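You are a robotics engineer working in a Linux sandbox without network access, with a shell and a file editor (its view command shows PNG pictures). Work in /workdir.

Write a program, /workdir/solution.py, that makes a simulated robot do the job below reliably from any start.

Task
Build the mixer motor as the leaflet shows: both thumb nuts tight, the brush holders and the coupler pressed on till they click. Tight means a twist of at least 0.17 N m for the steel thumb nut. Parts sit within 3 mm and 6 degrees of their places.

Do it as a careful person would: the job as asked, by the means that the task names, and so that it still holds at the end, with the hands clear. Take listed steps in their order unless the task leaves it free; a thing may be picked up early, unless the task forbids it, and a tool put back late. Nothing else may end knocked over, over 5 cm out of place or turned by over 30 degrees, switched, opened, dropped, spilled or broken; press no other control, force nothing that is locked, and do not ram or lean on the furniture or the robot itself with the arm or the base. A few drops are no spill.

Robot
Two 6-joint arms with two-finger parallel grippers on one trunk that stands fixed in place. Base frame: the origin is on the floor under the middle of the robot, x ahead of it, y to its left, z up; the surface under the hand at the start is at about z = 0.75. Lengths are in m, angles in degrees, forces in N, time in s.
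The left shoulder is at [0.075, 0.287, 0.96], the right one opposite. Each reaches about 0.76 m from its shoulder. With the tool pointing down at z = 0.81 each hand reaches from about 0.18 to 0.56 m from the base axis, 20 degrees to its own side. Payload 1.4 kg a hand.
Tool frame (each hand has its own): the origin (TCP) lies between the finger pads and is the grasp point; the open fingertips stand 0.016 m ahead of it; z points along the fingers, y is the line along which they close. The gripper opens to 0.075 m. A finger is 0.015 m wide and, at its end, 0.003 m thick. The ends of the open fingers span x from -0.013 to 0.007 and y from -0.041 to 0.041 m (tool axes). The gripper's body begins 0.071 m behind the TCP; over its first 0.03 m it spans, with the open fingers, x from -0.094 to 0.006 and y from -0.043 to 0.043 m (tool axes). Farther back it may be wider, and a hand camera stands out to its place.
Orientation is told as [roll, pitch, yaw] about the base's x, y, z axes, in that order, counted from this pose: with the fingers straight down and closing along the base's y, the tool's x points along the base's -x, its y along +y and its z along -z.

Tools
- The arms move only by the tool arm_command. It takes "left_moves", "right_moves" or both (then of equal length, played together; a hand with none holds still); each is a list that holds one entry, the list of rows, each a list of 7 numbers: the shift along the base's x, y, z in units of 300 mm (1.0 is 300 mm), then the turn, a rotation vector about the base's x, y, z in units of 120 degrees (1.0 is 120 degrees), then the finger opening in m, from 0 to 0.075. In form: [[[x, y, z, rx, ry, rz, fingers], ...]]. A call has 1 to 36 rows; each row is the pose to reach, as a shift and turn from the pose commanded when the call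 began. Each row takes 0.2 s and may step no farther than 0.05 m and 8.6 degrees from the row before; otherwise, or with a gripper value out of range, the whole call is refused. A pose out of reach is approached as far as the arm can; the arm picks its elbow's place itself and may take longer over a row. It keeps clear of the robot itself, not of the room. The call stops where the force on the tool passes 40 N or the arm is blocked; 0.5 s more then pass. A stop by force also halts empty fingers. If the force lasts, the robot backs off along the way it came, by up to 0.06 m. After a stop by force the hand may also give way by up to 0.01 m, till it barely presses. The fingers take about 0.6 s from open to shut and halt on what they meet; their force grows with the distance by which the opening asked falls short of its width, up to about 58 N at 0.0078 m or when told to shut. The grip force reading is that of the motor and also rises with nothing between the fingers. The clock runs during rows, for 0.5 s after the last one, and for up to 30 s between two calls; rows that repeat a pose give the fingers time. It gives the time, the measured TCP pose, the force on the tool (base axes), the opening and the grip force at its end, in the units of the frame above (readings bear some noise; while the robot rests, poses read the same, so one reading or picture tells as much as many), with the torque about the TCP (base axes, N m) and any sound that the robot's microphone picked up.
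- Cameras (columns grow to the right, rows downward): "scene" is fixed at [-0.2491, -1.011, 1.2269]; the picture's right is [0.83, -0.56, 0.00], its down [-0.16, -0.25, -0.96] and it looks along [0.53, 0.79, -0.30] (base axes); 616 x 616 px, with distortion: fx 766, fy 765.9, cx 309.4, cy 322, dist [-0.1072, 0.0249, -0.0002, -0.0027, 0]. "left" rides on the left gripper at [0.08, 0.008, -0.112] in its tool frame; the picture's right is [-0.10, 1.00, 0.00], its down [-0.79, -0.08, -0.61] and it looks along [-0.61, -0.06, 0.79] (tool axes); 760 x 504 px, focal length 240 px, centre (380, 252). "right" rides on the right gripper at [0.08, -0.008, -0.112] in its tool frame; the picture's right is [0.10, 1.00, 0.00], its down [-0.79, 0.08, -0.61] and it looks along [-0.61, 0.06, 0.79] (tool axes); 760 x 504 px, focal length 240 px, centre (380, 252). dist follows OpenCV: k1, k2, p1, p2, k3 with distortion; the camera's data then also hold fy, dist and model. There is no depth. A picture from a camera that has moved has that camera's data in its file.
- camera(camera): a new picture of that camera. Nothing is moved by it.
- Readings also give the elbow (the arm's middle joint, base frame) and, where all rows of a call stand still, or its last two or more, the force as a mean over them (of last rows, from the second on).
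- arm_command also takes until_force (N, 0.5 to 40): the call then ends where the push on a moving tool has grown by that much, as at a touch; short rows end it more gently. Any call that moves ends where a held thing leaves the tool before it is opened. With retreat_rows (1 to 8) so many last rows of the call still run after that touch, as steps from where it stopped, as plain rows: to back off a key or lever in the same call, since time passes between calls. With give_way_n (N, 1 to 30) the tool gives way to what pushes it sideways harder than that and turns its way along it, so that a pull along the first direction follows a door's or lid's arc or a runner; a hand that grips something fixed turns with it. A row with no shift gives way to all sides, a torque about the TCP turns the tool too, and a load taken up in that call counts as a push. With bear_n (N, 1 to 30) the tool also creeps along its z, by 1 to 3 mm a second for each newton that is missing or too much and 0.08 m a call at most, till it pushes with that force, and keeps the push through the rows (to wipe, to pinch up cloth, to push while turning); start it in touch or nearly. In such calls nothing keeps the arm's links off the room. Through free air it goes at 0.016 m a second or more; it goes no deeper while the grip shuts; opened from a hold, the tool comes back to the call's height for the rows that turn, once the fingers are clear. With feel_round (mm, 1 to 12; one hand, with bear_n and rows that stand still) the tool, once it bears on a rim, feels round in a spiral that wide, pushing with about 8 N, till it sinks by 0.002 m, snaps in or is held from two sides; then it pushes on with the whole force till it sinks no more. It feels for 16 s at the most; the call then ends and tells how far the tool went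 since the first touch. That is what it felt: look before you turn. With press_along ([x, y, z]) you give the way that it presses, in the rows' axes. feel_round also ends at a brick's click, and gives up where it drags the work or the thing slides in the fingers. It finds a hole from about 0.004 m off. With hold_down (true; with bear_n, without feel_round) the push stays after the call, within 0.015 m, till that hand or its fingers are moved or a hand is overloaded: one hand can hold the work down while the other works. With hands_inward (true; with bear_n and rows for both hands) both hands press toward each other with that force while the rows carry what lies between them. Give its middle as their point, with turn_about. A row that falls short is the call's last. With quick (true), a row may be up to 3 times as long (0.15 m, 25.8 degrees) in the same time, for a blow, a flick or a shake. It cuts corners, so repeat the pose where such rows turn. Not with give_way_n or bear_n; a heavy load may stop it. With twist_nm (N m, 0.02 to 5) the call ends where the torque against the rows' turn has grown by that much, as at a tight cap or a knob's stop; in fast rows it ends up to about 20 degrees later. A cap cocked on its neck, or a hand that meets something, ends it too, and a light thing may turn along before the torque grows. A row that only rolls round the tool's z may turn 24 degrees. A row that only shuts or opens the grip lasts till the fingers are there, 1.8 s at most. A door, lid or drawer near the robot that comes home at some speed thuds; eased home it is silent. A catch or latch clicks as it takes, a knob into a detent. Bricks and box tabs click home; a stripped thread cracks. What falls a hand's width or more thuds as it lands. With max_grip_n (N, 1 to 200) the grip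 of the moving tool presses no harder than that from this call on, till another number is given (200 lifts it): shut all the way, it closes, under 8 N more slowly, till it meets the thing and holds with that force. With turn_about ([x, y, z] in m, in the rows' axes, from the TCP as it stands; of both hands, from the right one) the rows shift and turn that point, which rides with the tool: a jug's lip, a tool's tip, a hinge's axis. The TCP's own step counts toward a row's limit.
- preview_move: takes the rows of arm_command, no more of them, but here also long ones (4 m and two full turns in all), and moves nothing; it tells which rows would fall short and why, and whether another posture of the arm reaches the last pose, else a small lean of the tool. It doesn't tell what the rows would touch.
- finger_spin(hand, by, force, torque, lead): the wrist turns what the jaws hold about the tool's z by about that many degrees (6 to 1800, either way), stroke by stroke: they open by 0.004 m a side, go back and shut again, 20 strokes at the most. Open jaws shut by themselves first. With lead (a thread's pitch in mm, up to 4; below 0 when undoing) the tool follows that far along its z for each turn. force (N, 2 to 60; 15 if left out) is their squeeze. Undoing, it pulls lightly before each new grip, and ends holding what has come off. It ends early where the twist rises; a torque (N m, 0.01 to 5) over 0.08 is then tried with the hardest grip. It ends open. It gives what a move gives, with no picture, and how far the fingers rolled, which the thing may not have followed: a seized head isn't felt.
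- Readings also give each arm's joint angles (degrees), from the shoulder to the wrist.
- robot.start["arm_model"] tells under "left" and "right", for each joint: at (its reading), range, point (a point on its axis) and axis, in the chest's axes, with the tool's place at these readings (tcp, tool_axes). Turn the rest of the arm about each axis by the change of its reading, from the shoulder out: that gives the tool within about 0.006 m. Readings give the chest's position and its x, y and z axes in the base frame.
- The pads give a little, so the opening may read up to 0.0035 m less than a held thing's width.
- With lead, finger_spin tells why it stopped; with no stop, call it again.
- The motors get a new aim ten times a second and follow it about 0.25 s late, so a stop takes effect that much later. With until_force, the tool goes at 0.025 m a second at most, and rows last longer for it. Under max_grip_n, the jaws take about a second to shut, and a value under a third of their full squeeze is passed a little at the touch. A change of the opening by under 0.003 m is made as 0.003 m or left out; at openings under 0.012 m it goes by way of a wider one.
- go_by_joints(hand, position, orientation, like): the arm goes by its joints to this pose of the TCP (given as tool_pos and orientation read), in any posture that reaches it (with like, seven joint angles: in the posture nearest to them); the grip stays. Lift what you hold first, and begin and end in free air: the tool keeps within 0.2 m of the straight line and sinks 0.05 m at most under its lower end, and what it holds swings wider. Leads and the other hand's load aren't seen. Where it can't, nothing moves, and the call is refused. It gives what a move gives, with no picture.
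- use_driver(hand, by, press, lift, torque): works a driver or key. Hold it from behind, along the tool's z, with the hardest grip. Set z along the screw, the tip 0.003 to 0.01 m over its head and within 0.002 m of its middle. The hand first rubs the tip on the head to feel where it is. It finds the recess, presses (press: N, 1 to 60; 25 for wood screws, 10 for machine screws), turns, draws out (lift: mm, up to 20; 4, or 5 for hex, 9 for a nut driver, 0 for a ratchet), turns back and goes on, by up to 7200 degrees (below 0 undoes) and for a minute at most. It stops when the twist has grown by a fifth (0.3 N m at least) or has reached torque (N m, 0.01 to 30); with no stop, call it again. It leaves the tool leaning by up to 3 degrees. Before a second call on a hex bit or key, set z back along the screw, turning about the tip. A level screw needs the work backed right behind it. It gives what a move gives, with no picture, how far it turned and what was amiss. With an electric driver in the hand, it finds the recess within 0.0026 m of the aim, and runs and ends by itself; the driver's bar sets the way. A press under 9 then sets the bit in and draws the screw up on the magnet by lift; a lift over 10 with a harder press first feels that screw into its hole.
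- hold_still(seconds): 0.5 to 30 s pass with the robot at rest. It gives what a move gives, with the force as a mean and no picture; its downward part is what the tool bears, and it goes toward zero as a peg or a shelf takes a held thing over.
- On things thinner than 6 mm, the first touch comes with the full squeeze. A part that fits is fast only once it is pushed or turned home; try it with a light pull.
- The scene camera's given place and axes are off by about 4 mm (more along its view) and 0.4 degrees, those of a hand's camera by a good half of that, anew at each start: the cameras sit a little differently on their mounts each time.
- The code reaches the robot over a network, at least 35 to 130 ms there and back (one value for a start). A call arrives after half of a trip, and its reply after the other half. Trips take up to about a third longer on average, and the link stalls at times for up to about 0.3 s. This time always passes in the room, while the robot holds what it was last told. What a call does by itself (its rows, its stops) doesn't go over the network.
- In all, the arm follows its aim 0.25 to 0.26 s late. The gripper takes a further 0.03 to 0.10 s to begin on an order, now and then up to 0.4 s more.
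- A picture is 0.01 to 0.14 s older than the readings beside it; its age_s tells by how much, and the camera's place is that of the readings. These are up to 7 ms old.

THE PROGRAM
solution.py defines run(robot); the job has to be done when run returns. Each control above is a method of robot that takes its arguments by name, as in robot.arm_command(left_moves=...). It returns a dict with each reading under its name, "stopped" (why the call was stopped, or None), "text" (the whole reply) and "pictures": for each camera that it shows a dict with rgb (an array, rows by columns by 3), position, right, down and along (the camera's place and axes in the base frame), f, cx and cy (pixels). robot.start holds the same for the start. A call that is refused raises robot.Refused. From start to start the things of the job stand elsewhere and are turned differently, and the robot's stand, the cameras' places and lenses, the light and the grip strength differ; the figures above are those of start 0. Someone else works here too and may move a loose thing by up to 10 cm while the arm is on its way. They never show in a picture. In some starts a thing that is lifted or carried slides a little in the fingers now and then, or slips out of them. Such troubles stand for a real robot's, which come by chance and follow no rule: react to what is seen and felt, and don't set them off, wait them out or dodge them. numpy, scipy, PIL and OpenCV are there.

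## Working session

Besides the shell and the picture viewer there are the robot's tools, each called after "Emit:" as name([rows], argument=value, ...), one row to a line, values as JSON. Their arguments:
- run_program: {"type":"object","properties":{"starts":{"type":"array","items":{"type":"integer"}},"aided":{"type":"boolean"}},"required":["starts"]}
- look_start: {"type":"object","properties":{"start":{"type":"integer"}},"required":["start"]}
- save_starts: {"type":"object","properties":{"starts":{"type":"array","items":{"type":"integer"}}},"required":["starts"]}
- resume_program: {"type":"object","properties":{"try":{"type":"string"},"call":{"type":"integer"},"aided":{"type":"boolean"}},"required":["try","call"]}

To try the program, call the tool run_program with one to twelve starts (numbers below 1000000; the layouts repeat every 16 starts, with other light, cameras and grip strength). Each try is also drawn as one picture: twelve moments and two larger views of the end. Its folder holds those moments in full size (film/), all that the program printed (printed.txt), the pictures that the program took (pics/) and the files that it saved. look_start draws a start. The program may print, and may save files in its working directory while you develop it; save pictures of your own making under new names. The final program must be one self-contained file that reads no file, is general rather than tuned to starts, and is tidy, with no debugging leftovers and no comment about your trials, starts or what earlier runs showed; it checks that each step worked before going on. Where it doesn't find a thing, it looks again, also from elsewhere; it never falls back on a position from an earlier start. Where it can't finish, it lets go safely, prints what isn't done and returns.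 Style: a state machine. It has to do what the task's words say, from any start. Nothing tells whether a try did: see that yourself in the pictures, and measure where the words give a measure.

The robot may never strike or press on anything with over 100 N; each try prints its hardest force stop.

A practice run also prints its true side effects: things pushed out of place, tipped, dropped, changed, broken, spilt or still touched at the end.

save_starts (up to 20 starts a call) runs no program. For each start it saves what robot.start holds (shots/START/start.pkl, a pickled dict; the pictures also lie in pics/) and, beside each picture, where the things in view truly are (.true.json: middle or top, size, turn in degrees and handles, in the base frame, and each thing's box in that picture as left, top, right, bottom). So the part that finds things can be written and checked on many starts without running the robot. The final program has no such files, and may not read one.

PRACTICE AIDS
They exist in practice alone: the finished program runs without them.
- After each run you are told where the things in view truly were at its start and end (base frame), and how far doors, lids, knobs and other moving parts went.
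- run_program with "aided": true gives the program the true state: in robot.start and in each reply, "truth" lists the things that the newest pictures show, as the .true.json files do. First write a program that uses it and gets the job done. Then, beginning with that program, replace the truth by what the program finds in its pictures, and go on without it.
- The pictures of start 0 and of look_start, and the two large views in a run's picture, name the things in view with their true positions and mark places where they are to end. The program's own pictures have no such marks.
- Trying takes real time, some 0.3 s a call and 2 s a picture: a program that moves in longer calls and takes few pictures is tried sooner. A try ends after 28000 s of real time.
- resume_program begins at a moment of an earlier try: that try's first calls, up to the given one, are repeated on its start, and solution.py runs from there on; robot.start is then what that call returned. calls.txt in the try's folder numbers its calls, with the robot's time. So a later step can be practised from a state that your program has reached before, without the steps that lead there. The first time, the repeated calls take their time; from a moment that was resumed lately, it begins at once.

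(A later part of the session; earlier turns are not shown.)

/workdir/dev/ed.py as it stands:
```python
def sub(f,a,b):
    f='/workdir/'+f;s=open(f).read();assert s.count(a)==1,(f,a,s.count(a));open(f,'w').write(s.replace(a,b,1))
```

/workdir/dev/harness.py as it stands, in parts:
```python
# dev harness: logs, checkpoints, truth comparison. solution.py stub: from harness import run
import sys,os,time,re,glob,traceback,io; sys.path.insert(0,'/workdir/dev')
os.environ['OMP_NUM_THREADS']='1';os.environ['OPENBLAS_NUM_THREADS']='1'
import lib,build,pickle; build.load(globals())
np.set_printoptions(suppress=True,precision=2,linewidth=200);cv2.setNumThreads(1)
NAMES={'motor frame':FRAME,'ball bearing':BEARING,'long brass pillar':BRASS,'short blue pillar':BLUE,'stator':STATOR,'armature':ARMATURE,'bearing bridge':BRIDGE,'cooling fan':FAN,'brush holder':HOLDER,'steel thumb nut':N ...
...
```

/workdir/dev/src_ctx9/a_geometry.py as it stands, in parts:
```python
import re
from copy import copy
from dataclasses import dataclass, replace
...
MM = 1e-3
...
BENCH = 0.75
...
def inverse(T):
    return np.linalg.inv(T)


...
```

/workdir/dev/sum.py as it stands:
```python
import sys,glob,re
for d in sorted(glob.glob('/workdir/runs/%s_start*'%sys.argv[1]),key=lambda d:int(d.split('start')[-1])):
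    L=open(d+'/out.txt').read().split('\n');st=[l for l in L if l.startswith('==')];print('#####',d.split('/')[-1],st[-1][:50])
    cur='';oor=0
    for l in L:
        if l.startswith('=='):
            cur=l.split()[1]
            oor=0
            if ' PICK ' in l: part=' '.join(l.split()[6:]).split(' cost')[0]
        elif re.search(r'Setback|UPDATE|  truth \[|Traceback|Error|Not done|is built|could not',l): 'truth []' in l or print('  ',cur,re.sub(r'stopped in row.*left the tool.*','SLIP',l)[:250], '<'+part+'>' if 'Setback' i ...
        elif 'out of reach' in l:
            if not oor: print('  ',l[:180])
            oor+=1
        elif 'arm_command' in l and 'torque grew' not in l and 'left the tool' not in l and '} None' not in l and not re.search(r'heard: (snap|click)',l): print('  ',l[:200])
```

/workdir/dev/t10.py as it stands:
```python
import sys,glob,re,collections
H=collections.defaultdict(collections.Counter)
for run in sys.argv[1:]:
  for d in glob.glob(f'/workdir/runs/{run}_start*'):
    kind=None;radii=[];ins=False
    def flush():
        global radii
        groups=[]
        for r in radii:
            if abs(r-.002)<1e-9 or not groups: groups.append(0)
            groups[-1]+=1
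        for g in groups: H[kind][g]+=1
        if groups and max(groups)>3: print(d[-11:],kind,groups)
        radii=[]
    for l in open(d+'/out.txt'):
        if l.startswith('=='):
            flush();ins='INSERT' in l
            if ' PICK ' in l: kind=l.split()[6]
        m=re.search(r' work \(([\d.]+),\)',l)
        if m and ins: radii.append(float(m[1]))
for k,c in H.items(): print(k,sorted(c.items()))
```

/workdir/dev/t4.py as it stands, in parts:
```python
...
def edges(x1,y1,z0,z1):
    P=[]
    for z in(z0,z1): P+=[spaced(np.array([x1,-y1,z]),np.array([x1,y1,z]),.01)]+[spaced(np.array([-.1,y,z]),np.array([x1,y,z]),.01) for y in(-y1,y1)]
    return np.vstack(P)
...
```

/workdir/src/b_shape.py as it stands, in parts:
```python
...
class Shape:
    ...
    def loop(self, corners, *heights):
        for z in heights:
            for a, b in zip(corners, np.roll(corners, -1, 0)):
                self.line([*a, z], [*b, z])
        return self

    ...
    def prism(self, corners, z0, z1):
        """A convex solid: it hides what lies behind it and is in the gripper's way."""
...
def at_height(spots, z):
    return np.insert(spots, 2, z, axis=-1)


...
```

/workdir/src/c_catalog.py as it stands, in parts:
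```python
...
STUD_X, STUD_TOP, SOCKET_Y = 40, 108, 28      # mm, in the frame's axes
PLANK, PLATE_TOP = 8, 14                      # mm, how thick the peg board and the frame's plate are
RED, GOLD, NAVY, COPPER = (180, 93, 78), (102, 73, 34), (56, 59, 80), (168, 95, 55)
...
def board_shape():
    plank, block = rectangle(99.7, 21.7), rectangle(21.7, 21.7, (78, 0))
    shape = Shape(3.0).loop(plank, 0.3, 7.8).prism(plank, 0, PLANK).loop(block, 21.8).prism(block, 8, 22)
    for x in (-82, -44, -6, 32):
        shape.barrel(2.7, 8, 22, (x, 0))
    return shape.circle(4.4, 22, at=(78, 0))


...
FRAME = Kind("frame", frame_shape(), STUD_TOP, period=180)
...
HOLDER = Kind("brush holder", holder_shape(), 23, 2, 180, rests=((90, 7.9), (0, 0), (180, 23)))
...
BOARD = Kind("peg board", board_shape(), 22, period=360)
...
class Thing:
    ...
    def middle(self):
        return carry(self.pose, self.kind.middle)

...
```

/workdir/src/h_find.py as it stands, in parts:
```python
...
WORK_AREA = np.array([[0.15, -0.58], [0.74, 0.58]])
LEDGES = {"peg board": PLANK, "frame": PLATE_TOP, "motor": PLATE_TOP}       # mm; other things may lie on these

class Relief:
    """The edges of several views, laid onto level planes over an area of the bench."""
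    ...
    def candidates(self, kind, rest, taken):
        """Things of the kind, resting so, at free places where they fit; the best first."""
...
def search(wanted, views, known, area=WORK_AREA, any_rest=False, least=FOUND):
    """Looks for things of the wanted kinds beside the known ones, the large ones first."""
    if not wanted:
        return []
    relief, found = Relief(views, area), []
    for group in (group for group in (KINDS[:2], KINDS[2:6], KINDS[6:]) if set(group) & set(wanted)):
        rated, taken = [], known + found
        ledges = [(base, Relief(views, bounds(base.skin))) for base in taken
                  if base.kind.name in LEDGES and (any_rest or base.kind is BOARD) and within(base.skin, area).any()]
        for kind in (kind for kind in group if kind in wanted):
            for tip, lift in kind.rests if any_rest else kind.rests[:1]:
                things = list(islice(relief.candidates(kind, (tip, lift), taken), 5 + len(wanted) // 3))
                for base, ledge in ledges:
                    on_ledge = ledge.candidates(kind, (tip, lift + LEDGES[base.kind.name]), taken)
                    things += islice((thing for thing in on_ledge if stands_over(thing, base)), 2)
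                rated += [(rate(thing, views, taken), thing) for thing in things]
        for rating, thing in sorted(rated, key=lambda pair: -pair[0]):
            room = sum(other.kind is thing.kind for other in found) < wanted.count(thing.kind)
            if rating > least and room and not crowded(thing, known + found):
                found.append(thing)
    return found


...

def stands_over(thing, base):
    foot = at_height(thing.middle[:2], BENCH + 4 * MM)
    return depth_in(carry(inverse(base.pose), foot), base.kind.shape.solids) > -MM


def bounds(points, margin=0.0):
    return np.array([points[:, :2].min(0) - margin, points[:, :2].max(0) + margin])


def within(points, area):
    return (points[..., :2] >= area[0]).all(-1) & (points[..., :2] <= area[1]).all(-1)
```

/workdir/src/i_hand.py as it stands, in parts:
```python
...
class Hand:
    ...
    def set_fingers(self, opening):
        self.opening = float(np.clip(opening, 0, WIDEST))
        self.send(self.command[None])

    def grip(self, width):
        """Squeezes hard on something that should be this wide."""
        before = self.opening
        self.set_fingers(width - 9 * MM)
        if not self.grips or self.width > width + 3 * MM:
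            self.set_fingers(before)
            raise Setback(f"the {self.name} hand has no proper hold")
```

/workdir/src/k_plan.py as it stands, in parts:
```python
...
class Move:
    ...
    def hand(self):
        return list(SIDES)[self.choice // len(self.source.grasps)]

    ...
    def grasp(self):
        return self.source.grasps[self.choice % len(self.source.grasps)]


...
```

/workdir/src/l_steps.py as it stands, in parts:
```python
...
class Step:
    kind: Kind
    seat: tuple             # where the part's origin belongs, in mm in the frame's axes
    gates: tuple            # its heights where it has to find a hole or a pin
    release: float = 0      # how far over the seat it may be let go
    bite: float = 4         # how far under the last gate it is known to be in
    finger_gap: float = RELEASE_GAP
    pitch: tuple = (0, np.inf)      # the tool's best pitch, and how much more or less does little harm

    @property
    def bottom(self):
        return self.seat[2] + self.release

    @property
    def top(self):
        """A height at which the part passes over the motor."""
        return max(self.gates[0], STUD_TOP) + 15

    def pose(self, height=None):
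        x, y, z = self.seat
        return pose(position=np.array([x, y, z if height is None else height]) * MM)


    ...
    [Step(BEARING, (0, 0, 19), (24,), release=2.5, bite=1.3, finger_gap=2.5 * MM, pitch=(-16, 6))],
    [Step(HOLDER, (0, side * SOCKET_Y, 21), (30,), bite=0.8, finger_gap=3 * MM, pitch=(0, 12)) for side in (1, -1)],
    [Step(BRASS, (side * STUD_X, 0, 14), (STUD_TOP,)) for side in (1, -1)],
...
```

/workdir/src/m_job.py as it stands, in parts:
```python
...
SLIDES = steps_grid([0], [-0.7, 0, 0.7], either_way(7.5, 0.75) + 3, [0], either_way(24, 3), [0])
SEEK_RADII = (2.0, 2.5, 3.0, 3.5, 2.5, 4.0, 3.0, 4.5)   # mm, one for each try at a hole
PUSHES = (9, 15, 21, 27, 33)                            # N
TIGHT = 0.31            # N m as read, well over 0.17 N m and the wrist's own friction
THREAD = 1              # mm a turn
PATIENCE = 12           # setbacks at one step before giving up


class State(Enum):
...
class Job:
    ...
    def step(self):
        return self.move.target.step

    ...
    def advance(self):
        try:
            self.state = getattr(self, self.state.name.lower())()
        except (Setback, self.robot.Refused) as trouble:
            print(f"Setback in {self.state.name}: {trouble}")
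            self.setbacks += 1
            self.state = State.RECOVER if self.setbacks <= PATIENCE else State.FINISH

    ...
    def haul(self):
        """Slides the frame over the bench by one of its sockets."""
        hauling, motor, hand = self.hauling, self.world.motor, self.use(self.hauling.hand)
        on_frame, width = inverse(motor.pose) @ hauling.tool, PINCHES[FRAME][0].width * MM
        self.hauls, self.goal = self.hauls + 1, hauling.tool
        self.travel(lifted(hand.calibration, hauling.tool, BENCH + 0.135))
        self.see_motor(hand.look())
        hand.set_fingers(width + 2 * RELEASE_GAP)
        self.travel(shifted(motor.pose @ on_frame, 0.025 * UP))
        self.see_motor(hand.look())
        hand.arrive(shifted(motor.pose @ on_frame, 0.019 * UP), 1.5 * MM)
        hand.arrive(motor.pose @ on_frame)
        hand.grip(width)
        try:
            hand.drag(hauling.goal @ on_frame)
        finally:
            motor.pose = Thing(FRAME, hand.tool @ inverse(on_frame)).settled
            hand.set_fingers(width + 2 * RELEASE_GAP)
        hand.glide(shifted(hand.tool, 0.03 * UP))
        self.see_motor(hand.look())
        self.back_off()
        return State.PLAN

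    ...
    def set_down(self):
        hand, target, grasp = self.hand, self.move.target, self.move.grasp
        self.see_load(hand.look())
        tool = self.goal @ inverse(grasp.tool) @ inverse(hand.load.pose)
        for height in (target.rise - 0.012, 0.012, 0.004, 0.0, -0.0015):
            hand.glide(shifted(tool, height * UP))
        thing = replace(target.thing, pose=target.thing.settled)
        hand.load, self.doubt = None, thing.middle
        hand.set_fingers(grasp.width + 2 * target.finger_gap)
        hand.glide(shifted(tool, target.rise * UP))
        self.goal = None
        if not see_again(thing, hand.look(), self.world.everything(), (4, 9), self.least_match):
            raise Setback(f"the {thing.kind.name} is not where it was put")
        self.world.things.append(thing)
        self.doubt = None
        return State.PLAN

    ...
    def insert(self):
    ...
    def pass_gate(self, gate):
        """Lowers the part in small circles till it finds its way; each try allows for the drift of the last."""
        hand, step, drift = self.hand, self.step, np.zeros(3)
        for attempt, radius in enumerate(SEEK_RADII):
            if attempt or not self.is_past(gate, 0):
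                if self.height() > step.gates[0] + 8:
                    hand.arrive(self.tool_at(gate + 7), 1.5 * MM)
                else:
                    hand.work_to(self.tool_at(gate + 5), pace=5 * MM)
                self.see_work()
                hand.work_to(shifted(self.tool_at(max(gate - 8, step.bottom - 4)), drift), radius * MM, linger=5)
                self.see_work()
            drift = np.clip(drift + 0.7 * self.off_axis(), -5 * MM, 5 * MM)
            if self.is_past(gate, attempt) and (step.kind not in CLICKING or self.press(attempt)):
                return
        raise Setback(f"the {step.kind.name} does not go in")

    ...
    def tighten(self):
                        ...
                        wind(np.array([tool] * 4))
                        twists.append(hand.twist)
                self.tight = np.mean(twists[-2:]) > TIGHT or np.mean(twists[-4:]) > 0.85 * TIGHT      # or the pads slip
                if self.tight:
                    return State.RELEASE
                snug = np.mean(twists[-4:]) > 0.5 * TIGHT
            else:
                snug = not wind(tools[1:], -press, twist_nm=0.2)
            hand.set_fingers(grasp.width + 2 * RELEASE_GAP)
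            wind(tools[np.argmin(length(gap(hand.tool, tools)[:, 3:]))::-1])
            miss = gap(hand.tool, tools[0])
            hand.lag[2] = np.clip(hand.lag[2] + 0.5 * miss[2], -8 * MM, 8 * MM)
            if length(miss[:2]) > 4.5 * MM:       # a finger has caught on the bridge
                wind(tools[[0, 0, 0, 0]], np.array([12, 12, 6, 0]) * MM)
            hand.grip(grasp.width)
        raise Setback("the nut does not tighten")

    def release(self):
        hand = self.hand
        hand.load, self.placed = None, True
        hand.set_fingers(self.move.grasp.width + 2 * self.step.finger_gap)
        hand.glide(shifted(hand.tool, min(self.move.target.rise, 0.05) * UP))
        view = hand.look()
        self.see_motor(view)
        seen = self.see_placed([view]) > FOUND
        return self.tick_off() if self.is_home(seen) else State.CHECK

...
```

```bash
cd /workdir; cp -r src dev/src_ctx10; cat > /tmp/e.py <<'EOF'
import sys; sys.path.insert(0,'/workdir/dev')
from ed import sub
sub('src/a_geometry.py','import re\nfrom copy','''"""Builds the mixer motor as its leaflet shows.

The hand cameras look round the bench, which calibrates the arms and finds the parts by their edges. A state machine
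(Job) then takes the parts to their seats one by one, and checks each of them by sight, feel or sound.
"""
import re
from copy import copy''')
# ledges
sub('src/c_catalog.py','PLANK, PLATE_TOP = 8, 14                      # mm, how thick the peg board and the frame\'s plate are',
 'PLANK, BLOCK, PLATE_TOP = 8, 22, 14           # mm, the tops of the peg board, its block and the frame\'s plate')
sub('src/c_catalog.py','.loop(block, 21.8).prism(block, 8, 22)','.loop(block, 21.8).prism(block, PLANK, BLOCK)')
sub('src/h_find.py','LEDGES = {"peg board": PLANK, "frame": PLATE_TOP, "motor": PLATE_TOP}       # mm; other things may lie on these',
 'LEDGES = {"peg board": (PLANK, BLOCK), "frame": (PLATE_TOP,), "motor": (PLATE_TOP,)}    # things may lie on these')
sub('src/h_find.py','''        ledges = [(base, Relief(views, bounds(base.skin))) for base in taken
                  if base.kind.name in LEDGES and (any_rest or base.kind is BOARD) and within(base.skin, area).any()]
''','''        bases = [(base, Relief(views, bounds(base.skin))) for base in taken
                 if base.kind.name in LEDGES and (any_rest or base.kind is BOARD) and within(base.skin, area).any()]
        ledges = [(base, over, top) for base, over in bases for top in LEDGES[base.kind.name][:1 + any_rest]]
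''')
sub('src/h_find.py','''                for base, ledge in ledges:
                    on_ledge = ledge.candidates(kind, (tip, lift + LEDGES[base.kind.name]), taken)
                    things += islice((thing for thing in on_ledge if stands_over(thing, base)), 2)
''','''                for base, over, top in ledges:
                    on_ledge = over.candidates(kind, (tip, lift + top), taken)
                    things += islice((thing for thing in on_ledge if stands_over(thing, base, top)), 2)
''')
sub('src/h_find.py','''def stands_over(thing, base):
    foot = at_height(thing.middle[:2], BENCH + 4 * MM)''','''def stands_over(thing, base, top):
    foot = at_height(thing.middle[:2], BENCH + (top - 4) * MM)''')
# fingers that do not open
sub('src/i_hand.py','''    def grip(self, width):''','''    def open_round(self, width, spare):
        """Opens the fingers by spare on either side of something this wide."""
        for _ in range(3):
            self.set_fingers(width + 2 * spare)
            if self.width > width + spare / 2:
                break

    def grip(self, width):''')
sub('src/m_job.py','''            motor.pose = Thing(FRAME, hand.tool @ inverse(on_frame)).settled
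            hand.set_fingers(width + 2 * RELEASE_GAP)''','''            motor.pose = Thing(FRAME, hand.tool @ inverse(on_frame)).settled
            hand.open_round(width, RELEASE_GAP)''')
sub('src/m_job.py','hand.set_fingers(grasp.width + 2 * target.finger_gap)','hand.open_round(grasp.width, target.finger_gap)')
sub('src/m_job.py','hand.set_fingers(grasp.width + 2 * RELEASE_GAP)','hand.open_round(grasp.width, RELEASE_GAP)')
sub('src/m_job.py','hand.set_fingers(self.move.grasp.width + 2 * self.step.finger_gap)','hand.open_round(self.move.grasp.width, self.step.finger_gap)')
# faults
sub('src/m_job.py','''PATIENCE = 12           # setbacks at one step before giving up
''','''PATIENCE = 12           # setbacks at one step before giving up
TROUBLES = (Setback, ValueError, IndexError)            # the last two: a fit or a plan had nothing to work on
''')
s=open('/workdir/src/m_job.py').read().replace('except (Setback, self.robot.Refused) as trouble','except (*TROUBLES, self.robot.Refused) as trouble');open('/workdir/src/m_job.py','w').write(s)
# holder seek
sub('src/l_steps.py','''    pitch: tuple = (0, np.inf)      # the tool's best pitch, and how much more or less does little harm
''','''    pitch: tuple = (0, np.inf)      # the tool's best pitch, and how much more or less does little harm
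    seeks: tuple = (2.0, 2.5, 3.0, 3.5, 2.5, 4.0, 3.0, 4.5)     # the radius circled in each try at a gate
''')
sub('src/l_steps.py','''    [Step(HOLDER, (0, side * SOCKET_Y, 21), (30,), bite=0.8, finger_gap=3 * MM, pitch=(0, 12)) for side in (1, -1)],''',
'''    [Step(HOLDER, (0, side * SOCKET_Y, 21), (30,), bite=0.8, finger_gap=3 * MM, pitch=(0, 12),
          seeks=(2.0, 3.0, 4.0, 5.0, 3.5, 5.5, 2.5, 4.5)) for side in (1, -1)],''')
sub('src/m_job.py','''SEEK_RADII = (2.0, 2.5, 3.0, 3.5, 2.5, 4.0, 3.0, 4.5)   # mm, one for each try at a hole
''','')
sub('src/m_job.py','enumerate(SEEK_RADII)','enumerate(step.seeks)')
sub('dev/harness.py',"np.set_printoptions(","TROUBLES=(Setback,)\nnp.set_printoptions(")
EOF
python3 /tmp/e.py; echo 'def hook(job,R): return R.t>2600' > dev/cfg.py; cat solution.py; python3 -c "
import sys; sys.path.insert(0,'dev'); import harness; print('ok')"; awk 'length>120{print FILENAME": "FNR}' src/*.py
```

```text
import sys; sys.path.insert(0,'/workdir/dev')
from harness import runTraceback (most recent call last):
  File "<string>", line 2, in <module>
    import sys; sys.path.insert(0,'dev'); import harness; print('ok')
                                          ^^^^^^^^^^^^^^
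  File "/workdir/dev/harness.py", line 4, in <module>
    import lib,build,pickle; build.load(globals())
                             ~~~~~~~~~~^^^^^^^^^^^
  File "/workdir/dev/build.py", line 4, in load
    for f in sorted(glob.glob('/workdir/src/*.py')): exec(compile(open(f).read(),f,'exec'),ns)
                                                          ~~~~~~~^^^^^^^^^^^^^^^^^^^^^^^^^
  File "/workdir/src/a_geometry.py", line 7
    from copy import copy import copy
                          ^^^^^^
SyntaxError: invalid syntax
```

```bash
cd /workdir; sed -i 's/^from copy import copy import copy$/from copy import copy/' src/a_geometry.py; head -12 src/a_geometry.py; python3 -c "
import sys; sys.path.insert(0,'dev'); import harness; print('ok')"; df -h /workdir | tail -1; du -sh runs
```

```text
"""Builds the mixer motor as its leaflet shows.

The hand cameras look round the bench, which calibrates the arms and finds the parts by their edges. A state machine
(Job) then takes the parts to their seats one by one, and checks each of them by sight, feel or sound.
"""
import re
from copy import copy
from dataclasses import dataclass, replace
from enum import Enum, auto
from functools import cached_property, lru_cache
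from itertools import cycle, islice, product

ok
/dev/vda        252G   16G   66G  20% /
14G	runs
```

Emit:
run_program(starts=[72,73,74,75,76,77,78,79], aided=true)

```text
start 72: the program ran to its end; ended at 1320 s after 917 calls; force stops 0; side effects: none; picture: runs/032_start72/film.png
truly, at the start (base frame, m): motor frame middle [0.457, 0.093, 0.804], turned -1.0 degrees; ball bearing middle [0.275, 0.144, 0.755], turned -81.0 degrees; ball bearing middle [0.277, 0.278, 0.755], turned 145.0 degrees; long brass pillar middle [0.363, -0.06, 0.769], turned -92.0 degrees; short blue pillar middle [0.355, 0.11, 0.76], turned 33.0 degrees; long brass pillar middle [0.319, -0.1, 0.769], turned 34.0 degrees; short blue pillar middle [0.454, -0.043, 0.76], turned -79.0 degrees; stator middle [0.498, 0.392, 0.766], turned -62.0 degrees; armature middle [0.381, -0.111, 0.811], turned 146.0 degrees; bearing bridge middle [0.384, 0.237, 0.756], turned -113.0 degrees; cooling fan middle [0.486, 0.278, 0.759], turned -78.0 degrees; brush holder middle [0.317, 0.038, 0.758], turned -142.0 degrees; steel thumb nut middle [0.512, -0.343, 0.757], turned 37.0 degrees; brush holder middle [0.551, -0.188, 0.758], turned -178.0 degrees; steel thumb nut middle [0.398, 0.01, 0.757], turned 118.0 degrees; black coupler middle [0.343, 0.394, 0.759], turned 19.0 degrees
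truly, at the end (base frame, m): motor frame middle [0.39, 0.095, 0.804], turned -29.0 degrees; stator middle [0.39, 0.095, 0.812], turned 152.0 degrees; armature middle [0.389, 0.095, 0.829], turned 146.0 degrees; bearing bridge middle [0.39, 0.096, 0.848], turned 151.0 degrees; cooling fan middle [0.39, 0.095, 0.869], turned -120.0 degrees; brush holder middle [0.377, 0.071, 0.783], turned -29.0 degrees; steel thumb nut middle [0.355, 0.114, 0.857], turned 92.0 degrees; steel thumb nut middle [0.425, 0.076, 0.857], turned -73.0 degrees; black coupler middle [0.389, 0.095, 0.888], turned 42.0 degrees; peg board middle [0.495, -0.175, 0.761], turned -90.0 degrees; casing middle [0.562, 0.64, 0.759], turned -95.0 degrees
end State.END left 0 t 1320.2 calls 917 real 1706

start 73: the program ran to its end; ended at 1438 s after 984 calls; force stops 0; side effects: none; picture: runs/032_start73/film.png
truly, at the start (base frame, m): motor frame middle [0.525, -0.003, 0.804], turned 180.0 degrees; ball bearing middle [0.41, -0.077, 0.755], turned 44.0 degrees; ball bearing middle [0.38, 0.135, 0.755], turned -65.0 degrees; long brass pillar middle [0.615, -0.352, 0.769], turned 138.0 degrees; short blue pillar middle [0.407, -0.023, 0.76], turned -90.0 degrees; long brass pillar middle [0.479, -0.365, 0.769], turned 57.0 degrees; short blue pillar middle [0.34, -0.064, 0.76], turned -29.0 degrees; stator middle [0.354, 0.395, 0.766], turned 14.0 degrees; armature middle [0.348, -0.205, 0.811], turned -38.0 degrees; bearing bridge middle [0.54, 0.269, 0.756], turned -104.0 degrees; cooling fan middle [0.373, 0.274, 0.759], turned -12.0 degrees; brush holder middle [0.512, 0.086, 0.758], turned -17.0 degrees; steel thumb nut middle [0.475, -0.292, 0.757], turned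 -76.0 degrees; brush holder middle [0.584, 0.132, 0.758], turned -46.0 degrees; steel thumb nut middle [0.604, -0.237, 0.757], turned -1.0 degrees; black coupler middle [0.594, 0.37, 0.759], turned 50.0 degrees
truly, at the end (base frame, m): motor frame middle [0.395, 0.04, 0.804], turned -139.0 degrees; ball bearing middle [0.394, 0.04, 0.774], turned 11.0 degrees; ball bearing middle [0.394, 0.04, 0.855], turned -64.0 degrees; long brass pillar middle [0.425, 0.067, 0.783], turned -179.0 degrees; short blue pillar middle [0.364, 0.014, 0.832], turned -146.0 degrees; long brass pillar middle [0.365, 0.013, 0.783], turned 64.0 degrees; short blue pillar middle [0.425, 0.066, 0.832], turned -58.0 degrees; stator middle [0.394, 0.04, 0.812], turned 41.0 degrees; armature middle [0.394, 0.04, 0.829], turned 28.0 degrees; bearing bridge middle [0.394, 0.04, 0.848], turned -140.0 degrees; cooling fan middle [0.394, 0.04, 0.869], turned -19.0 degrees; brush holder middle [0.413, 0.019, 0.782], turned 41.0 degrees; steel thumb nut middle [0.425, 0.066, 0.857], turned -39.0 degrees; brush holder middle [0.376, 0.061, 0.782], turned 41.0 degrees; steel thumb nut middle [0.365, 0.014, 0.857], turned -80.0 degrees; black coupler middle [0.394, 0.04, 0.888], turned -4.0 degrees
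end State.END left 0 t 1437.5 calls 984 real 1921

start 74: the program ran to its end; ended at 1385 s after 922 calls; force stops 0; side effects: none; picture: runs/032_start74/film.png
truly, at the start (base frame, m): motor frame middle [0.524, -0.036, 0.804], turned -95.0 degrees; ball bearing middle [0.359, -0.032, 0.755], turned 46.0 degrees; ball bearing middle [0.407, -0.25, 0.755], turned -153.0 degrees; long brass pillar middle [0.443, -0.056, 0.769], turned 112.0 degrees; short blue pillar middle [0.624, -0.318, 0.76], turned 142.0 degrees; long brass pillar middle [0.462, -0.185, 0.769], turned -164.0 degrees; short blue pillar middle [0.608, -0.054, 0.76], turned -127.0 degrees; stator middle [0.518, 0.242, 0.766], turned -148.0 degrees; armature middle [0.341, -0.265, 0.811], turned 119.0 degrees; bearing bridge middle [0.384, 0.049, 0.756], turned 152.0 degrees; cooling fan middle [0.583, 0.121, 0.759], turned -62.0 degrees; brush holder middle [0.468, 0.07, 0.758], turned -168.0 degrees; steel thumb nut middle [0.539, -0.451, 0.757], turned -70.0 degrees; brush holder middle [0.396, -0.107, 0.758], turned -114.0 degrees; steel thumb nut middle [0.492, -0.302, 0.757], turned 178.0 degrees; black coupler middle [0.358, 0.126, 0.759], turned 46.0 degrees
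truly, at the end (base frame, m): motor frame middle [0.403, -0.106, 0.804], turned -134.0 degrees; ball bearing middle [0.404, -0.106, 0.774], turned 104.0 degrees; ball bearing middle [0.404, -0.106, 0.855], turned -144.0 degrees; long brass pillar middle [0.376, -0.134, 0.783], turned 115.0 degrees; short blue pillar middle [0.432, -0.077, 0.832], turned 156.0 degrees; long brass pillar middle [0.432, -0.077, 0.783], turned -170.0 degrees; short blue pillar middle [0.376, -0.134, 0.832], turned -125.0 degrees; stator middle [0.404, -0.106, 0.812], turned -135.0 degrees; armature middle [0.404, -0.106, 0.829], turned 125.0 degrees; bearing bridge middle [0.403, -0.106, 0.848], turned -135.0 degrees; cooling fan middle [0.404, -0.106, 0.869], turned -134.0 degrees; brush holder middle [0.423, -0.125, 0.783], turned 46.0 degrees; steel thumb nut middle [0.431, -0.077, 0.857], turned -33.0 degrees; brush holder middle [0.383, -0.086, 0.783], turned -134.0 degrees; steel thumb nut middle [0.375, -0.134, 0.857], turned 97.0 degrees; black coupler middle [0.404, -0.106, 0.888], turned 43.0 degrees
end State.END left 0 t 1384.9 calls 922 real 1795

start 75: the program ran to its end; ended at 1326 s after 973 calls; force stops 0; side effects: none; picture: runs/032_start75/film.png
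truly, at the start (base frame, m): motor frame middle [0.502, -0.035, 0.804], turned 82.0 degrees; ball bearing middle [0.32, -0.027, 0.755], turned -135.0 degrees; ball bearing middle [0.411, -0.019, 0.755], turned 130.0 degrees; long brass pillar middle [0.369, -0.422, 0.769], turned 37.0 degrees; short blue pillar middle [0.506, -0.377, 0.76], turned -49.0 degrees; long brass pillar middle [0.339, -0.085, 0.769], turned 83.0 degrees; short blue pillar middle [0.363, -0.305, 0.76], turned -158.0 degrees; stator middle [0.47, 0.129, 0.766], turned -1.0 degrees; armature middle [0.417, -0.265, 0.811], turned 33.0 degrees; bearing bridge middle [0.279, -0.151, 0.756], turned -95.0 degrees; cooling fan middle [0.488, 0.221, 0.759], turned 92.0 degrees; brush holder middle [0.36, 0.083, 0.758], turned 69.0 degrees; steel thumb nut middle [0.387, -0.095, 0.757], turned -3.0 degrees; brush holder middle [0.376, -0.194, 0.758], turned 8.0 degrees; steel thumb nut middle [0.574, -0.265, 0.757], turned -71.0 degrees; black coupler middle [0.376, 0.218, 0.759], turned -81.0 degrees
truly, at the end (base frame, m): motor frame middle [0.389, 0.026, 0.804], turned 56.0 degrees; ball bearing middle [0.293, -0.049, 0.755], turned -129.0 degrees; ball bearing middle [0.389, 0.026, 0.774], turned -78.0 degrees; long brass pillar middle [0.367, -0.007, 0.783], turned 65.0 degrees; short blue pillar middle [0.506, -0.377, 0.76], turned -49.0 degrees; long brass pillar middle [0.411, 0.06, 0.783], turned 122.0 degrees; short blue pillar middle [0.363, -0.305, 0.76], turned -158.0 degrees; stator middle [0.414, 0.145, 0.766], turned 4.0 degrees; armature middle [0.417, -0.265, 0.811], turned 33.0 degrees; bearing bridge middle [0.279, -0.151, 0.756], turned -95.0 degrees; cooling fan middle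 [0.488, 0.221, 0.759], turned 92.0 degrees; brush holder middle [0.412, 0.011, 0.783], turned -124.0 degrees; steel thumb nut middle [0.387, -0.095, 0.757], turned -3.0 degrees; brush holder middle [0.366, 0.042, 0.782], turned 56.0 degrees; steel thumb nut middle [0.574, -0.265, 0.757], turned -71.0 degrees; black coupler middle [0.376, 0.218, 0.759], turned -81.0 degrees
end State.END left 11 t 1325.9 calls 973 real 1318

start 76: the program ran to its end; ended at 1453 s after 973 calls; force stops 0; side effects: none; picture: runs/032_start76/film.png
truly, at the start (base frame, m): motor frame middle [0.516, 0.033, 0.804], turned -153.0 degrees; ball bearing middle [0.404, 0.051, 0.755], turned -144.0 degrees; ball bearing middle [0.348, 0.275, 0.755], turned -97.0 degrees; long brass pillar middle [0.385, -0.009, 0.769], turned 49.0 degrees; short blue pillar middle [0.579, -0.261, 0.76], turned -44.0 degrees; long brass pillar middle [0.509, -0.08, 0.777], turned 103.0 degrees; short blue pillar middle [0.579, -0.181, 0.76], turned 61.0 degrees; stator middle [0.473, 0.186, 0.766], turned 31.0 degrees; armature middle [0.46, -0.269, 0.811], turned 105.0 degrees; bearing bridge middle [0.446, 0.285, 0.756], turned -162.0 degrees; cooling fan middle [0.549, 0.303, 0.759], turned 7.0 degrees; brush holder middle [0.59, -0.341, 0.758], turned 163.0 degrees; steel thumb nut middle [0.336, -0.008, 0.757], turned -71.0 degrees; brush holder middle [0.378, -0.316, 0.758], turned 91.0 degrees; steel thumb nut middle [0.372, -0.098, 0.757], turned 129.0 degrees; black coupler middle [0.36, 0.113, 0.759], turned -62.0 degrees
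truly, at the end (base frame, m): motor frame middle [0.4, 0.024, 0.804], turned -123.0 degrees; ball bearing middle [0.4, 0.024, 0.774], turned 171.0 degrees; ball bearing middle [0.4, 0.024, 0.855], turned -93.0 degrees; long brass pillar middle [0.379, -0.01, 0.783], turned 68.0 degrees; short blue pillar middle [0.378, -0.009, 0.832], turned -18.0 degrees; long brass pillar middle [0.422, 0.058, 0.783], turned 176.0 degrees; short blue pillar middle [0.422, 0.058, 0.832], turned 114.0 degrees; stator middle [0.4, 0.025, 0.812], turned 58.0 degrees; armature middle [0.4, 0.024, 0.829], turned 176.0 degrees; bearing bridge middle [0.4, 0.023, 0.848], turned -123.0 degrees; cooling fan middle [0.4, 0.024, 0.869], turned -3.0 degrees; brush holder middle [0.424, 0.009, 0.782], turned -122.0 degrees; steel thumb nut middle [0.378, -0.01, 0.857], turned -29.0 degrees; brush holder middle [0.376, 0.039, 0.783], turned 58.0 degrees; steel thumb nut middle [0.421, 0.058, 0.857], turned -47.0 degrees; black coupler middle [0.4, 0.024, 0.888], turned -67.0 degrees
end State.END left 0 t 1453.4 calls 973 real 1887

start 77: the program ran to its end; ended at 1455 s after 911 calls; force stops 0; side effects: none; picture: runs/032_start77/film.png
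truly, at the start (base frame, m): motor frame middle [0.419, 0.102, 0.804], turned -96.0 degrees; ball bearing middle [0.259, 0.059, 0.755], turned 102.0 degrees; ball bearing middle [0.313, 0.04, 0.755], turned -39.0 degrees; long brass pillar middle [0.51, 0.135, 0.769], turned 95.0 degrees; short blue pillar middle [0.326, 0.25, 0.76], turned -145.0 degrees; long brass pillar middle [0.504, 0.049, 0.769], turned 107.0 degrees; short blue pillar middle [0.495, -0.328, 0.76], turned -175.0 degrees; stator middle [0.208, 0.166, 0.766], turned -143.0 degrees; armature middle [0.375, -0.057, 0.811], turned -110.0 degrees; bearing bridge middle [0.384, 0.269, 0.756], turned -93.0 degrees; cooling fan middle [0.304, 0.326, 0.759], turned -160.0 degrees; brush holder middle [0.393, -0.268, 0.758], turned 15.0 degrees; steel thumb nut middle [0.233, -0.128, 0.757], turned 45.0 degrees; brush holder middle [0.249, -0.288, 0.758], turned -100.0 degrees; steel thumb nut middle [0.509, -0.142, 0.757], turned -73.0 degrees; black coupler middle [0.296, 0.125, 0.759], turned -178.0 degrees
truly, at the end (base frame, m): motor frame middle [0.371, 0.064, 0.804], turned -119.0 degrees; long brass pillar middle [0.352, 0.029, 0.783], turned 128.0 degrees; stator middle [0.371, 0.065, 0.812], turned -119.0 degrees; armature middle [0.372, 0.064, 0.829], turned -120.0 degrees; bearing bridge middle [0.371, 0.063, 0.848], turned -119.0 degrees; cooling fan middle [0.372, 0.064, 0.869], turned 180.0 degrees; steel thumb nut middle [0.352, 0.029, 0.857], turned -26.0 degrees; brush holder middle [0.347, 0.077, 0.783], turned 61.0 degrees; steel thumb nut middle [0.391, 0.099, 0.857], turned 71.0 degrees; black coupler middle [0.372, 0.064, 0.888], turned 171.0 degrees; casing middle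 [0.512, 0.69, 0.759], turned -95.0 degrees; peg board middle [0.445, -0.125, 0.761], turned -90.0 degrees
end State.END left 0 t 1455.4 calls 911 real 1883

start 78: the program ran to its end; ended at 1451 s after 1004 calls; force stops 0; side effects: none; picture: runs/032_start78/film.png
truly, at the start (base frame, m): motor frame middle [0.495, 0.077, 0.804], turned 29.0 degrees; ball bearing middle [0.44, 0.366, 0.755], turned -9.0 degrees; ball bearing middle [0.363, 0.405, 0.755], turned -134.0 degrees; long brass pillar middle [0.342, 0.038, 0.769], turned 152.0 degrees; short blue pillar middle [0.476, -0.244, 0.76], turned 31.0 degrees; long brass pillar middle [0.508, -0.312, 0.769], turned -40.0 degrees; short blue pillar middle [0.486, -0.15, 0.76], turned -46.0 degrees; stator middle [0.568, 0.231, 0.766], turned -81.0 degrees; armature middle [0.35, -0.147, 0.811], turned 31.0 degrees; bearing bridge middle [0.449, 0.267, 0.756], turned 122.0 degrees; cooling fan middle [0.548, 0.372, 0.759], turned -32.0 degrees; brush holder middle [0.442, -0.031, 0.758], turned -58.0 degrees; steel thumb nut middle [0.353, 0.151, 0.757], turned 155.0 degrees; brush holder middle [0.602, -0.075, 0.758], turned 53.0 degrees; steel thumb nut middle [0.412, -0.262, 0.757], turned -131.0 degrees; black coupler middle [0.617, 0.451, 0.759], turned 157.0 degrees
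truly, at the end (base frame, m): motor frame middle [0.404, 0.018, 0.804], turned 53.0 degrees; ball bearing middle [0.405, 0.018, 0.774], turned -97.0 degrees; long brass pillar middle [0.428, 0.051, 0.783], turned 151.0 degrees; long brass pillar middle [0.381, -0.014, 0.783], turned -11.0 degrees; short blue pillar middle [0.428, 0.051, 0.832], turned 19.0 degrees; stator middle [0.405, 0.019, 0.812], turned -126.0 degrees; armature middle [0.405, 0.018, 0.829], turned 69.0 degrees; bearing bridge middle [0.404, 0.018, 0.848], turned 53.0 degrees; cooling fan middle [0.405, 0.018, 0.869], turned -33.0 degrees; brush holder middle [0.427, 0.001, 0.782], turned -126.0 degrees; steel thumb nut middle [0.381, -0.014, 0.857], turned -136.0 degrees; brush holder middle [0.382, 0.035, 0.782], turned -126.0 degrees; steel thumb nut middle [0.428, 0.05, 0.857], turned -107.0 degrees; black coupler middle [0.405, 0.018, 0.888], turned 95.0 degrees
end State.END left 0 t 1451.3 calls 1004 real 1918

start 79: the program ran to its end; ended at 1497 s after 1072 calls; force stops 0; side effects: none; picture: runs/032_start79/film.png
truly, at the start (base frame, m): motor frame middle [0.28, -0.198, 0.804], turned -135.0 degrees; ball bearing middle [0.535, 0.158, 0.755], turned 96.0 degrees; ball bearing middle [0.494, 0.209, 0.755], turned -37.0 degrees; long brass pillar middle [0.353, 0.037, 0.769], turned -39.0 degrees; short blue pillar middle [0.405, 0.015, 0.76], turned -28.0 degrees; long brass pillar middle [0.385, -0.221, 0.769], turned 151.0 degrees; short blue pillar middle [0.495, 0.035, 0.76], turned 178.0 degrees; stator middle [0.503, 0.321, 0.766], turned 24.0 degrees; armature middle [0.354, -0.02, 0.811], turned 76.0 degrees; bearing bridge middle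 [0.374, 0.251, 0.756], turned 161.0 degrees; cooling fan middle [0.367, 0.453, 0.759], turned 108.0 degrees; brush holder middle [0.505, 0.094, 0.758], turned 147.0 degrees; steel thumb nut middle [0.55, -0.149, 0.757], turned -103.0 degrees; brush holder middle [0.272, 0.058, 0.758], turned -53.0 degrees; steel thumb nut middle [0.542, 0.008, 0.757], turned -146.0 degrees; black coupler middle [0.411, 0.161, 0.759], turned -159.0 degrees
truly, at the end (base frame, m): motor frame middle [0.323, -0.16, 0.804], turned -131.0 degrees; ball bearing middle [0.535, 0.158, 0.755], turned 96.0 degrees; ball bearing middle [0.322, -0.16, 0.774], turned 4.0 degrees; long brass pillar middle [0.297, -0.19, 0.783], turned -29.0 degrees; short blue pillar middle [0.405, 0.015, 0.76], turned -28.0 degrees; long brass pillar middle [0.349, -0.129, 0.783], turned 131.0 degrees; short blue pillar middle [0.495, 0.035, 0.76], turned 178.0 degrees; stator middle [0.503, 0.321, 0.766], turned 24.0 degrees; armature middle [0.354, -0.02, 0.811], turned 76.0 degrees; bearing bridge middle [0.374, 0.251, 0.756], turned 161.0 degrees; cooling fan middle [0.367, 0.453, 0.759], turned 108.0 degrees; brush holder middle [0.302, -0.142, 0.783], turned -131.0 degrees; steel thumb nut middle [0.55, -0.149, 0.757], turned -103.0 degrees; brush holder middle [0.344, -0.179, 0.782], turned 49.0 degrees; steel thumb nut middle [0.542, 0.008, 0.757], turned -146.0 degrees; black coupler middle [0.411, 0.161, 0.759], turned -159.0 degrees
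end State.END left 11 t 1496.5 calls 1072 real 1529
```

```bash
cd /workdir; python3 dev/sum.py 032 | cut -c1-220; python3 dev/t10.py 032
```

```text
##### 032_start72 == #914 FINISH t=1315 real=1704 cpu=73 
   #914 The motor is built. 
##### 032_start73 == #981 FINISH t=1432 real=1918 cpu=70 
      #186 arm_command {} None ['left hand out of reach, approached as far as the arm can: row 5 (row 5: joint 4 at its end (1 is at the shoulder); short by 0.011 m and 0.0 degrees)']
      #187 arm_command {} None ['left hand out of reach, approached as far as the arm can: row 4 (row 4: joint 4 at its end (1 is at the shoulder); short by 0.013 m and 1.0 degrees)']
   #186 Setback in PICK: the left hand fell short <bearing right pitch -16 pinch 0>
      #287 arm_command {} None ['left hand out of reach, approached as far as the arm can: row 18 (row 18: joint 4 at its end (1 is at the shoulder); short by 0.012 m and 5.0 degrees)
   #318 Setback in RELEASE: the left hand fell short <brush holder left pitch 0 pinch 0>
   #981 The motor is built. 
##### 032_start74 == #919 FINISH t=1380 real=1791 cpu=67 
   #919 The motor is built. 
##### 032_start75 == #970 FINISH t=1320 real=1316 cpu=106 
   #361 Setback in CHECK: the brass pillar is not on the motor <brass pillar left pitch 0 pinch 0>
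   #371    #381 UPDATE lost [('stator', array([0.47, 0.13, 0.77]))] found [('stator', array([0.41, 0.15, 0.77]), (0, 0))] missing ['brass pillar'] 
   #371    #444 UPDATE lost [] found [] missing ['brass pillar'] 
   #444 Setback in PLAN: no brass pillar is in sight <brass pillar left pitch 0 pinch 0>
   #444    #501 UPDATE lost [] found [] missing ['brass pillar'] 
   #501 Setback in PLAN: no brass pillar is in sight <brass pillar left pitch 0 pinch 0>
   #501    #573 UPDATE lost [] found [] missing ['brass pillar'] 
   #573 Setback in PLAN: no brass pillar is in sight <brass pillar left pitch 0 pinch 0>
   #573    #647 UPDATE lost [] found [('brass pillar', array([ 0.48, -0.26,  0.76]), (90, 15))] missing [] 
   #647 Setback in PICK: the right hand has no proper hold <brass pillar right pitch -44 pinch 1>
   #664    #676 UPDATE lost [] found [] missing [] 
   #676 Setback in PICK: the right hand has no proper hold <brass pillar right pitch -48 pinch 1>
   #688    #700 UPDATE lost [] found [] missing [] 
   #700 Setback in PLAN: no grasp brings the brass pillar to its place <brass pillar right pitch -48 pinch 1>
   #700    #710 UPDATE lost [] found [] missing [] 
   #700    #769 UPDATE lost [] found [] missing [] 
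   #769 Setback in PICK: the right hand has no proper hold <brass pillar right pitch -40 pinch 2>
   #786    #796 UPDATE lost [] found [] missing [] 
   #796 Setback in PICK: the right hand has no proper hold <brass pillar right pitch -44 pinch 2>
   #812    #824 UPDATE lost [] found [] missing [] 
   #824 Setback in PICK: the right hand has no proper hold <brass pillar right pitch -48 pinch 1>
   #836    #846 UPDATE lost [] found [] missing [] 
   #846 Setback in PICK: the right hand has no proper hold <brass pillar right pitch -48 pinch 1>
   #858    #870 UPDATE lost [] found [] missing [] 
   #858    #926 UPDATE lost [] found [] missing [] 
   #926 Setback in PICK: the right hand has no proper hold <brass pillar right pitch -44 pinch 2>
   #944    #954 UPDATE lost [] found [] missing [] 
   #954 Setback in PICK: the right hand has no proper hold <brass pillar right pitch 90 pinch 2>
   #970 Not done: brass pillar, stator, armature, blue pillar, blue pillar, bridge, thumb nut, thumb nut, bearing, fan, coupler 
##### 032_start76 == #970 FINISH t=1447 real=1883 cpu=77 
   #970 The motor is built. 
##### 032_start77 == #908 FINISH t=1450 real=1880 cpu=91 
   #234 Setback in BRING: the right hand was stopped: SLIP <brush holder right pitch -44 pinch 1>
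   #235    #247 UPDATE lost [] found [('brush holder', array([ 0.37, -0.09,  0.76]), (90, 7.9))] missing [] 
   #431 Setback in PICK: the left hand was stopped: SLIP <armature left pitch 12 pinch 0>
   #442    #453 UPDATE lost [] found [('armature', array([ 0.37, -0.05,  0.81]), (0, 0))] missing [] 
   #490 Setback in BRING: the left hand was stopped: SLIP <blue pillar left pitch 0 pinch 0>
   #491    #501 UPDATE lost [] found [('blue pillar', array([0.35, 0.26, 0.76]), (0, 0))] missing [] 
   #908 The motor is built. 
##### 032_start78 == #1001 FINISH t=1446 real=1915 cpu=80 
   #1001 The motor is built. 
##### 032_start79 == #1071 FINISH t=1484 real=1525 cpu=180 
   #338 Setback in CHECK: the brass pillar is not on the motor <brass pillar right pitch 0 pinch 0>
   #348    #360 UPDATE lost [] found [] missing ['brass pillar'] 
   #348    #441 UPDATE lost [] found [] missing ['brass pillar'] 
   #477 Setback in PLAN: no brass pillar is in sight <brass pillar right pitch 0 pinch 0>
   #477    #546 UPDATE lost [] found [] missing ['brass pillar'] 
   #546 Setback in PLAN: no brass pillar is in sight <brass pillar right pitch 0 pinch 0>
   #546    #615 UPDATE lost [] found [] missing ['brass pillar'] 
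   #615 Setback in PLAN: no brass pillar is in sight <brass pillar right pitch 0 pinch 0>
   #615    #696 UPDATE lost [] found [('brass pillar', array([ 0.48, -0.16,  0.76]), (90, 15))] missing [] 
   #696 Setback in PICK: the right hand has no proper hold <brass pillar right pitch -48 pinch 1>
   #713    #723 UPDATE lost [('peg board', array([ 0.49, -0.13,  0.76]))] found [('peg board', array([ 0.44, -0.12,  0.76]), (0, 0))] missing [] 
   #723 Setback in PICK: the left hand has no proper hold <brass pillar left pitch -40 pinch 0>
   #740    #752 UPDATE lost [('brass pillar', array([ 0.47, -0.16,  0.77]))] found [] missing ['brass pillar'] 
   #740    #822 UPDATE lost [] found [('brass pillar', array([ 0.46, -0.16,  0.76]), (90, 7))] missing [] 
   #822 Setback in PLAN: no grasp brings the brass pillar to its place <brass pillar left pitch -40 pinch 0>
   #822    #834 UPDATE lost [] found [] missing [] 
   #834 Setback in PLAN: no grasp brings the brass pillar to its place <brass pillar left pitch -40 pinch 0>
   #834    #849 UPDATE lost [] found [] missing [] 
   #834    #928 UPDATE lost [] found [] missing [] 
   #928 Setback in PLAN: no grasp brings the brass pillar to its place <brass pillar left pitch -40 pinch 0>
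   #928    #938 UPDATE lost [] found [] missing [] 
   #938 Setback in PLAN: no grasp brings the brass pillar to its place <brass pillar left pitch -40 pinch 0>
   #938    #948 UPDATE lost [] found [] missing [] 
   #948 Setback in PLAN: no grasp brings the brass pillar to its place <brass pillar left pitch -40 pinch 0>
   #948    #958 UPDATE lost [] found [] missing [] 
   #958 Setback in PLAN: no grasp brings the brass pillar to its place <brass pillar left pitch -40 pinch 0>
   #958    #978 UPDATE lost [] found [] missing [] 
   #958    #1061 UPDATE lost [] found [] missing [] 
   #1061 Setback in PLAN: no grasp brings the brass pillar to its place <brass pillar left pitch -40 pinch 0>
   #1061    #1071 UPDATE lost [] found [] missing [] 
   #1071 Setback in PLAN: no grasp brings the brass pillar to its place <brass pillar left pitch -40 pinch 0>
   #1071 Not done: brass pillar, stator, armature, blue pillar, blue pillar, bridge, thumb nut, thumb nut, bearing, fan, coupler 
032_start73 brush [4]
032_start78 brush [4]
032_start78 brush [5]
bearing [(1, 18), (2, 1), (3, 1)]
brush [(1, 10), (2, 2), (3, 1), (4, 2), (5, 1)]
brass [(1, 16)]
stator [(1, 4), (2, 2)]
armature [(1, 18)]
blue [(1, 11), (2, 1)]
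bridge [(1, 12)]
thumb [(1, 11), (2, 1)]
fan [(1, 6)]
coupler [(1, 5), (2, 1)]
```

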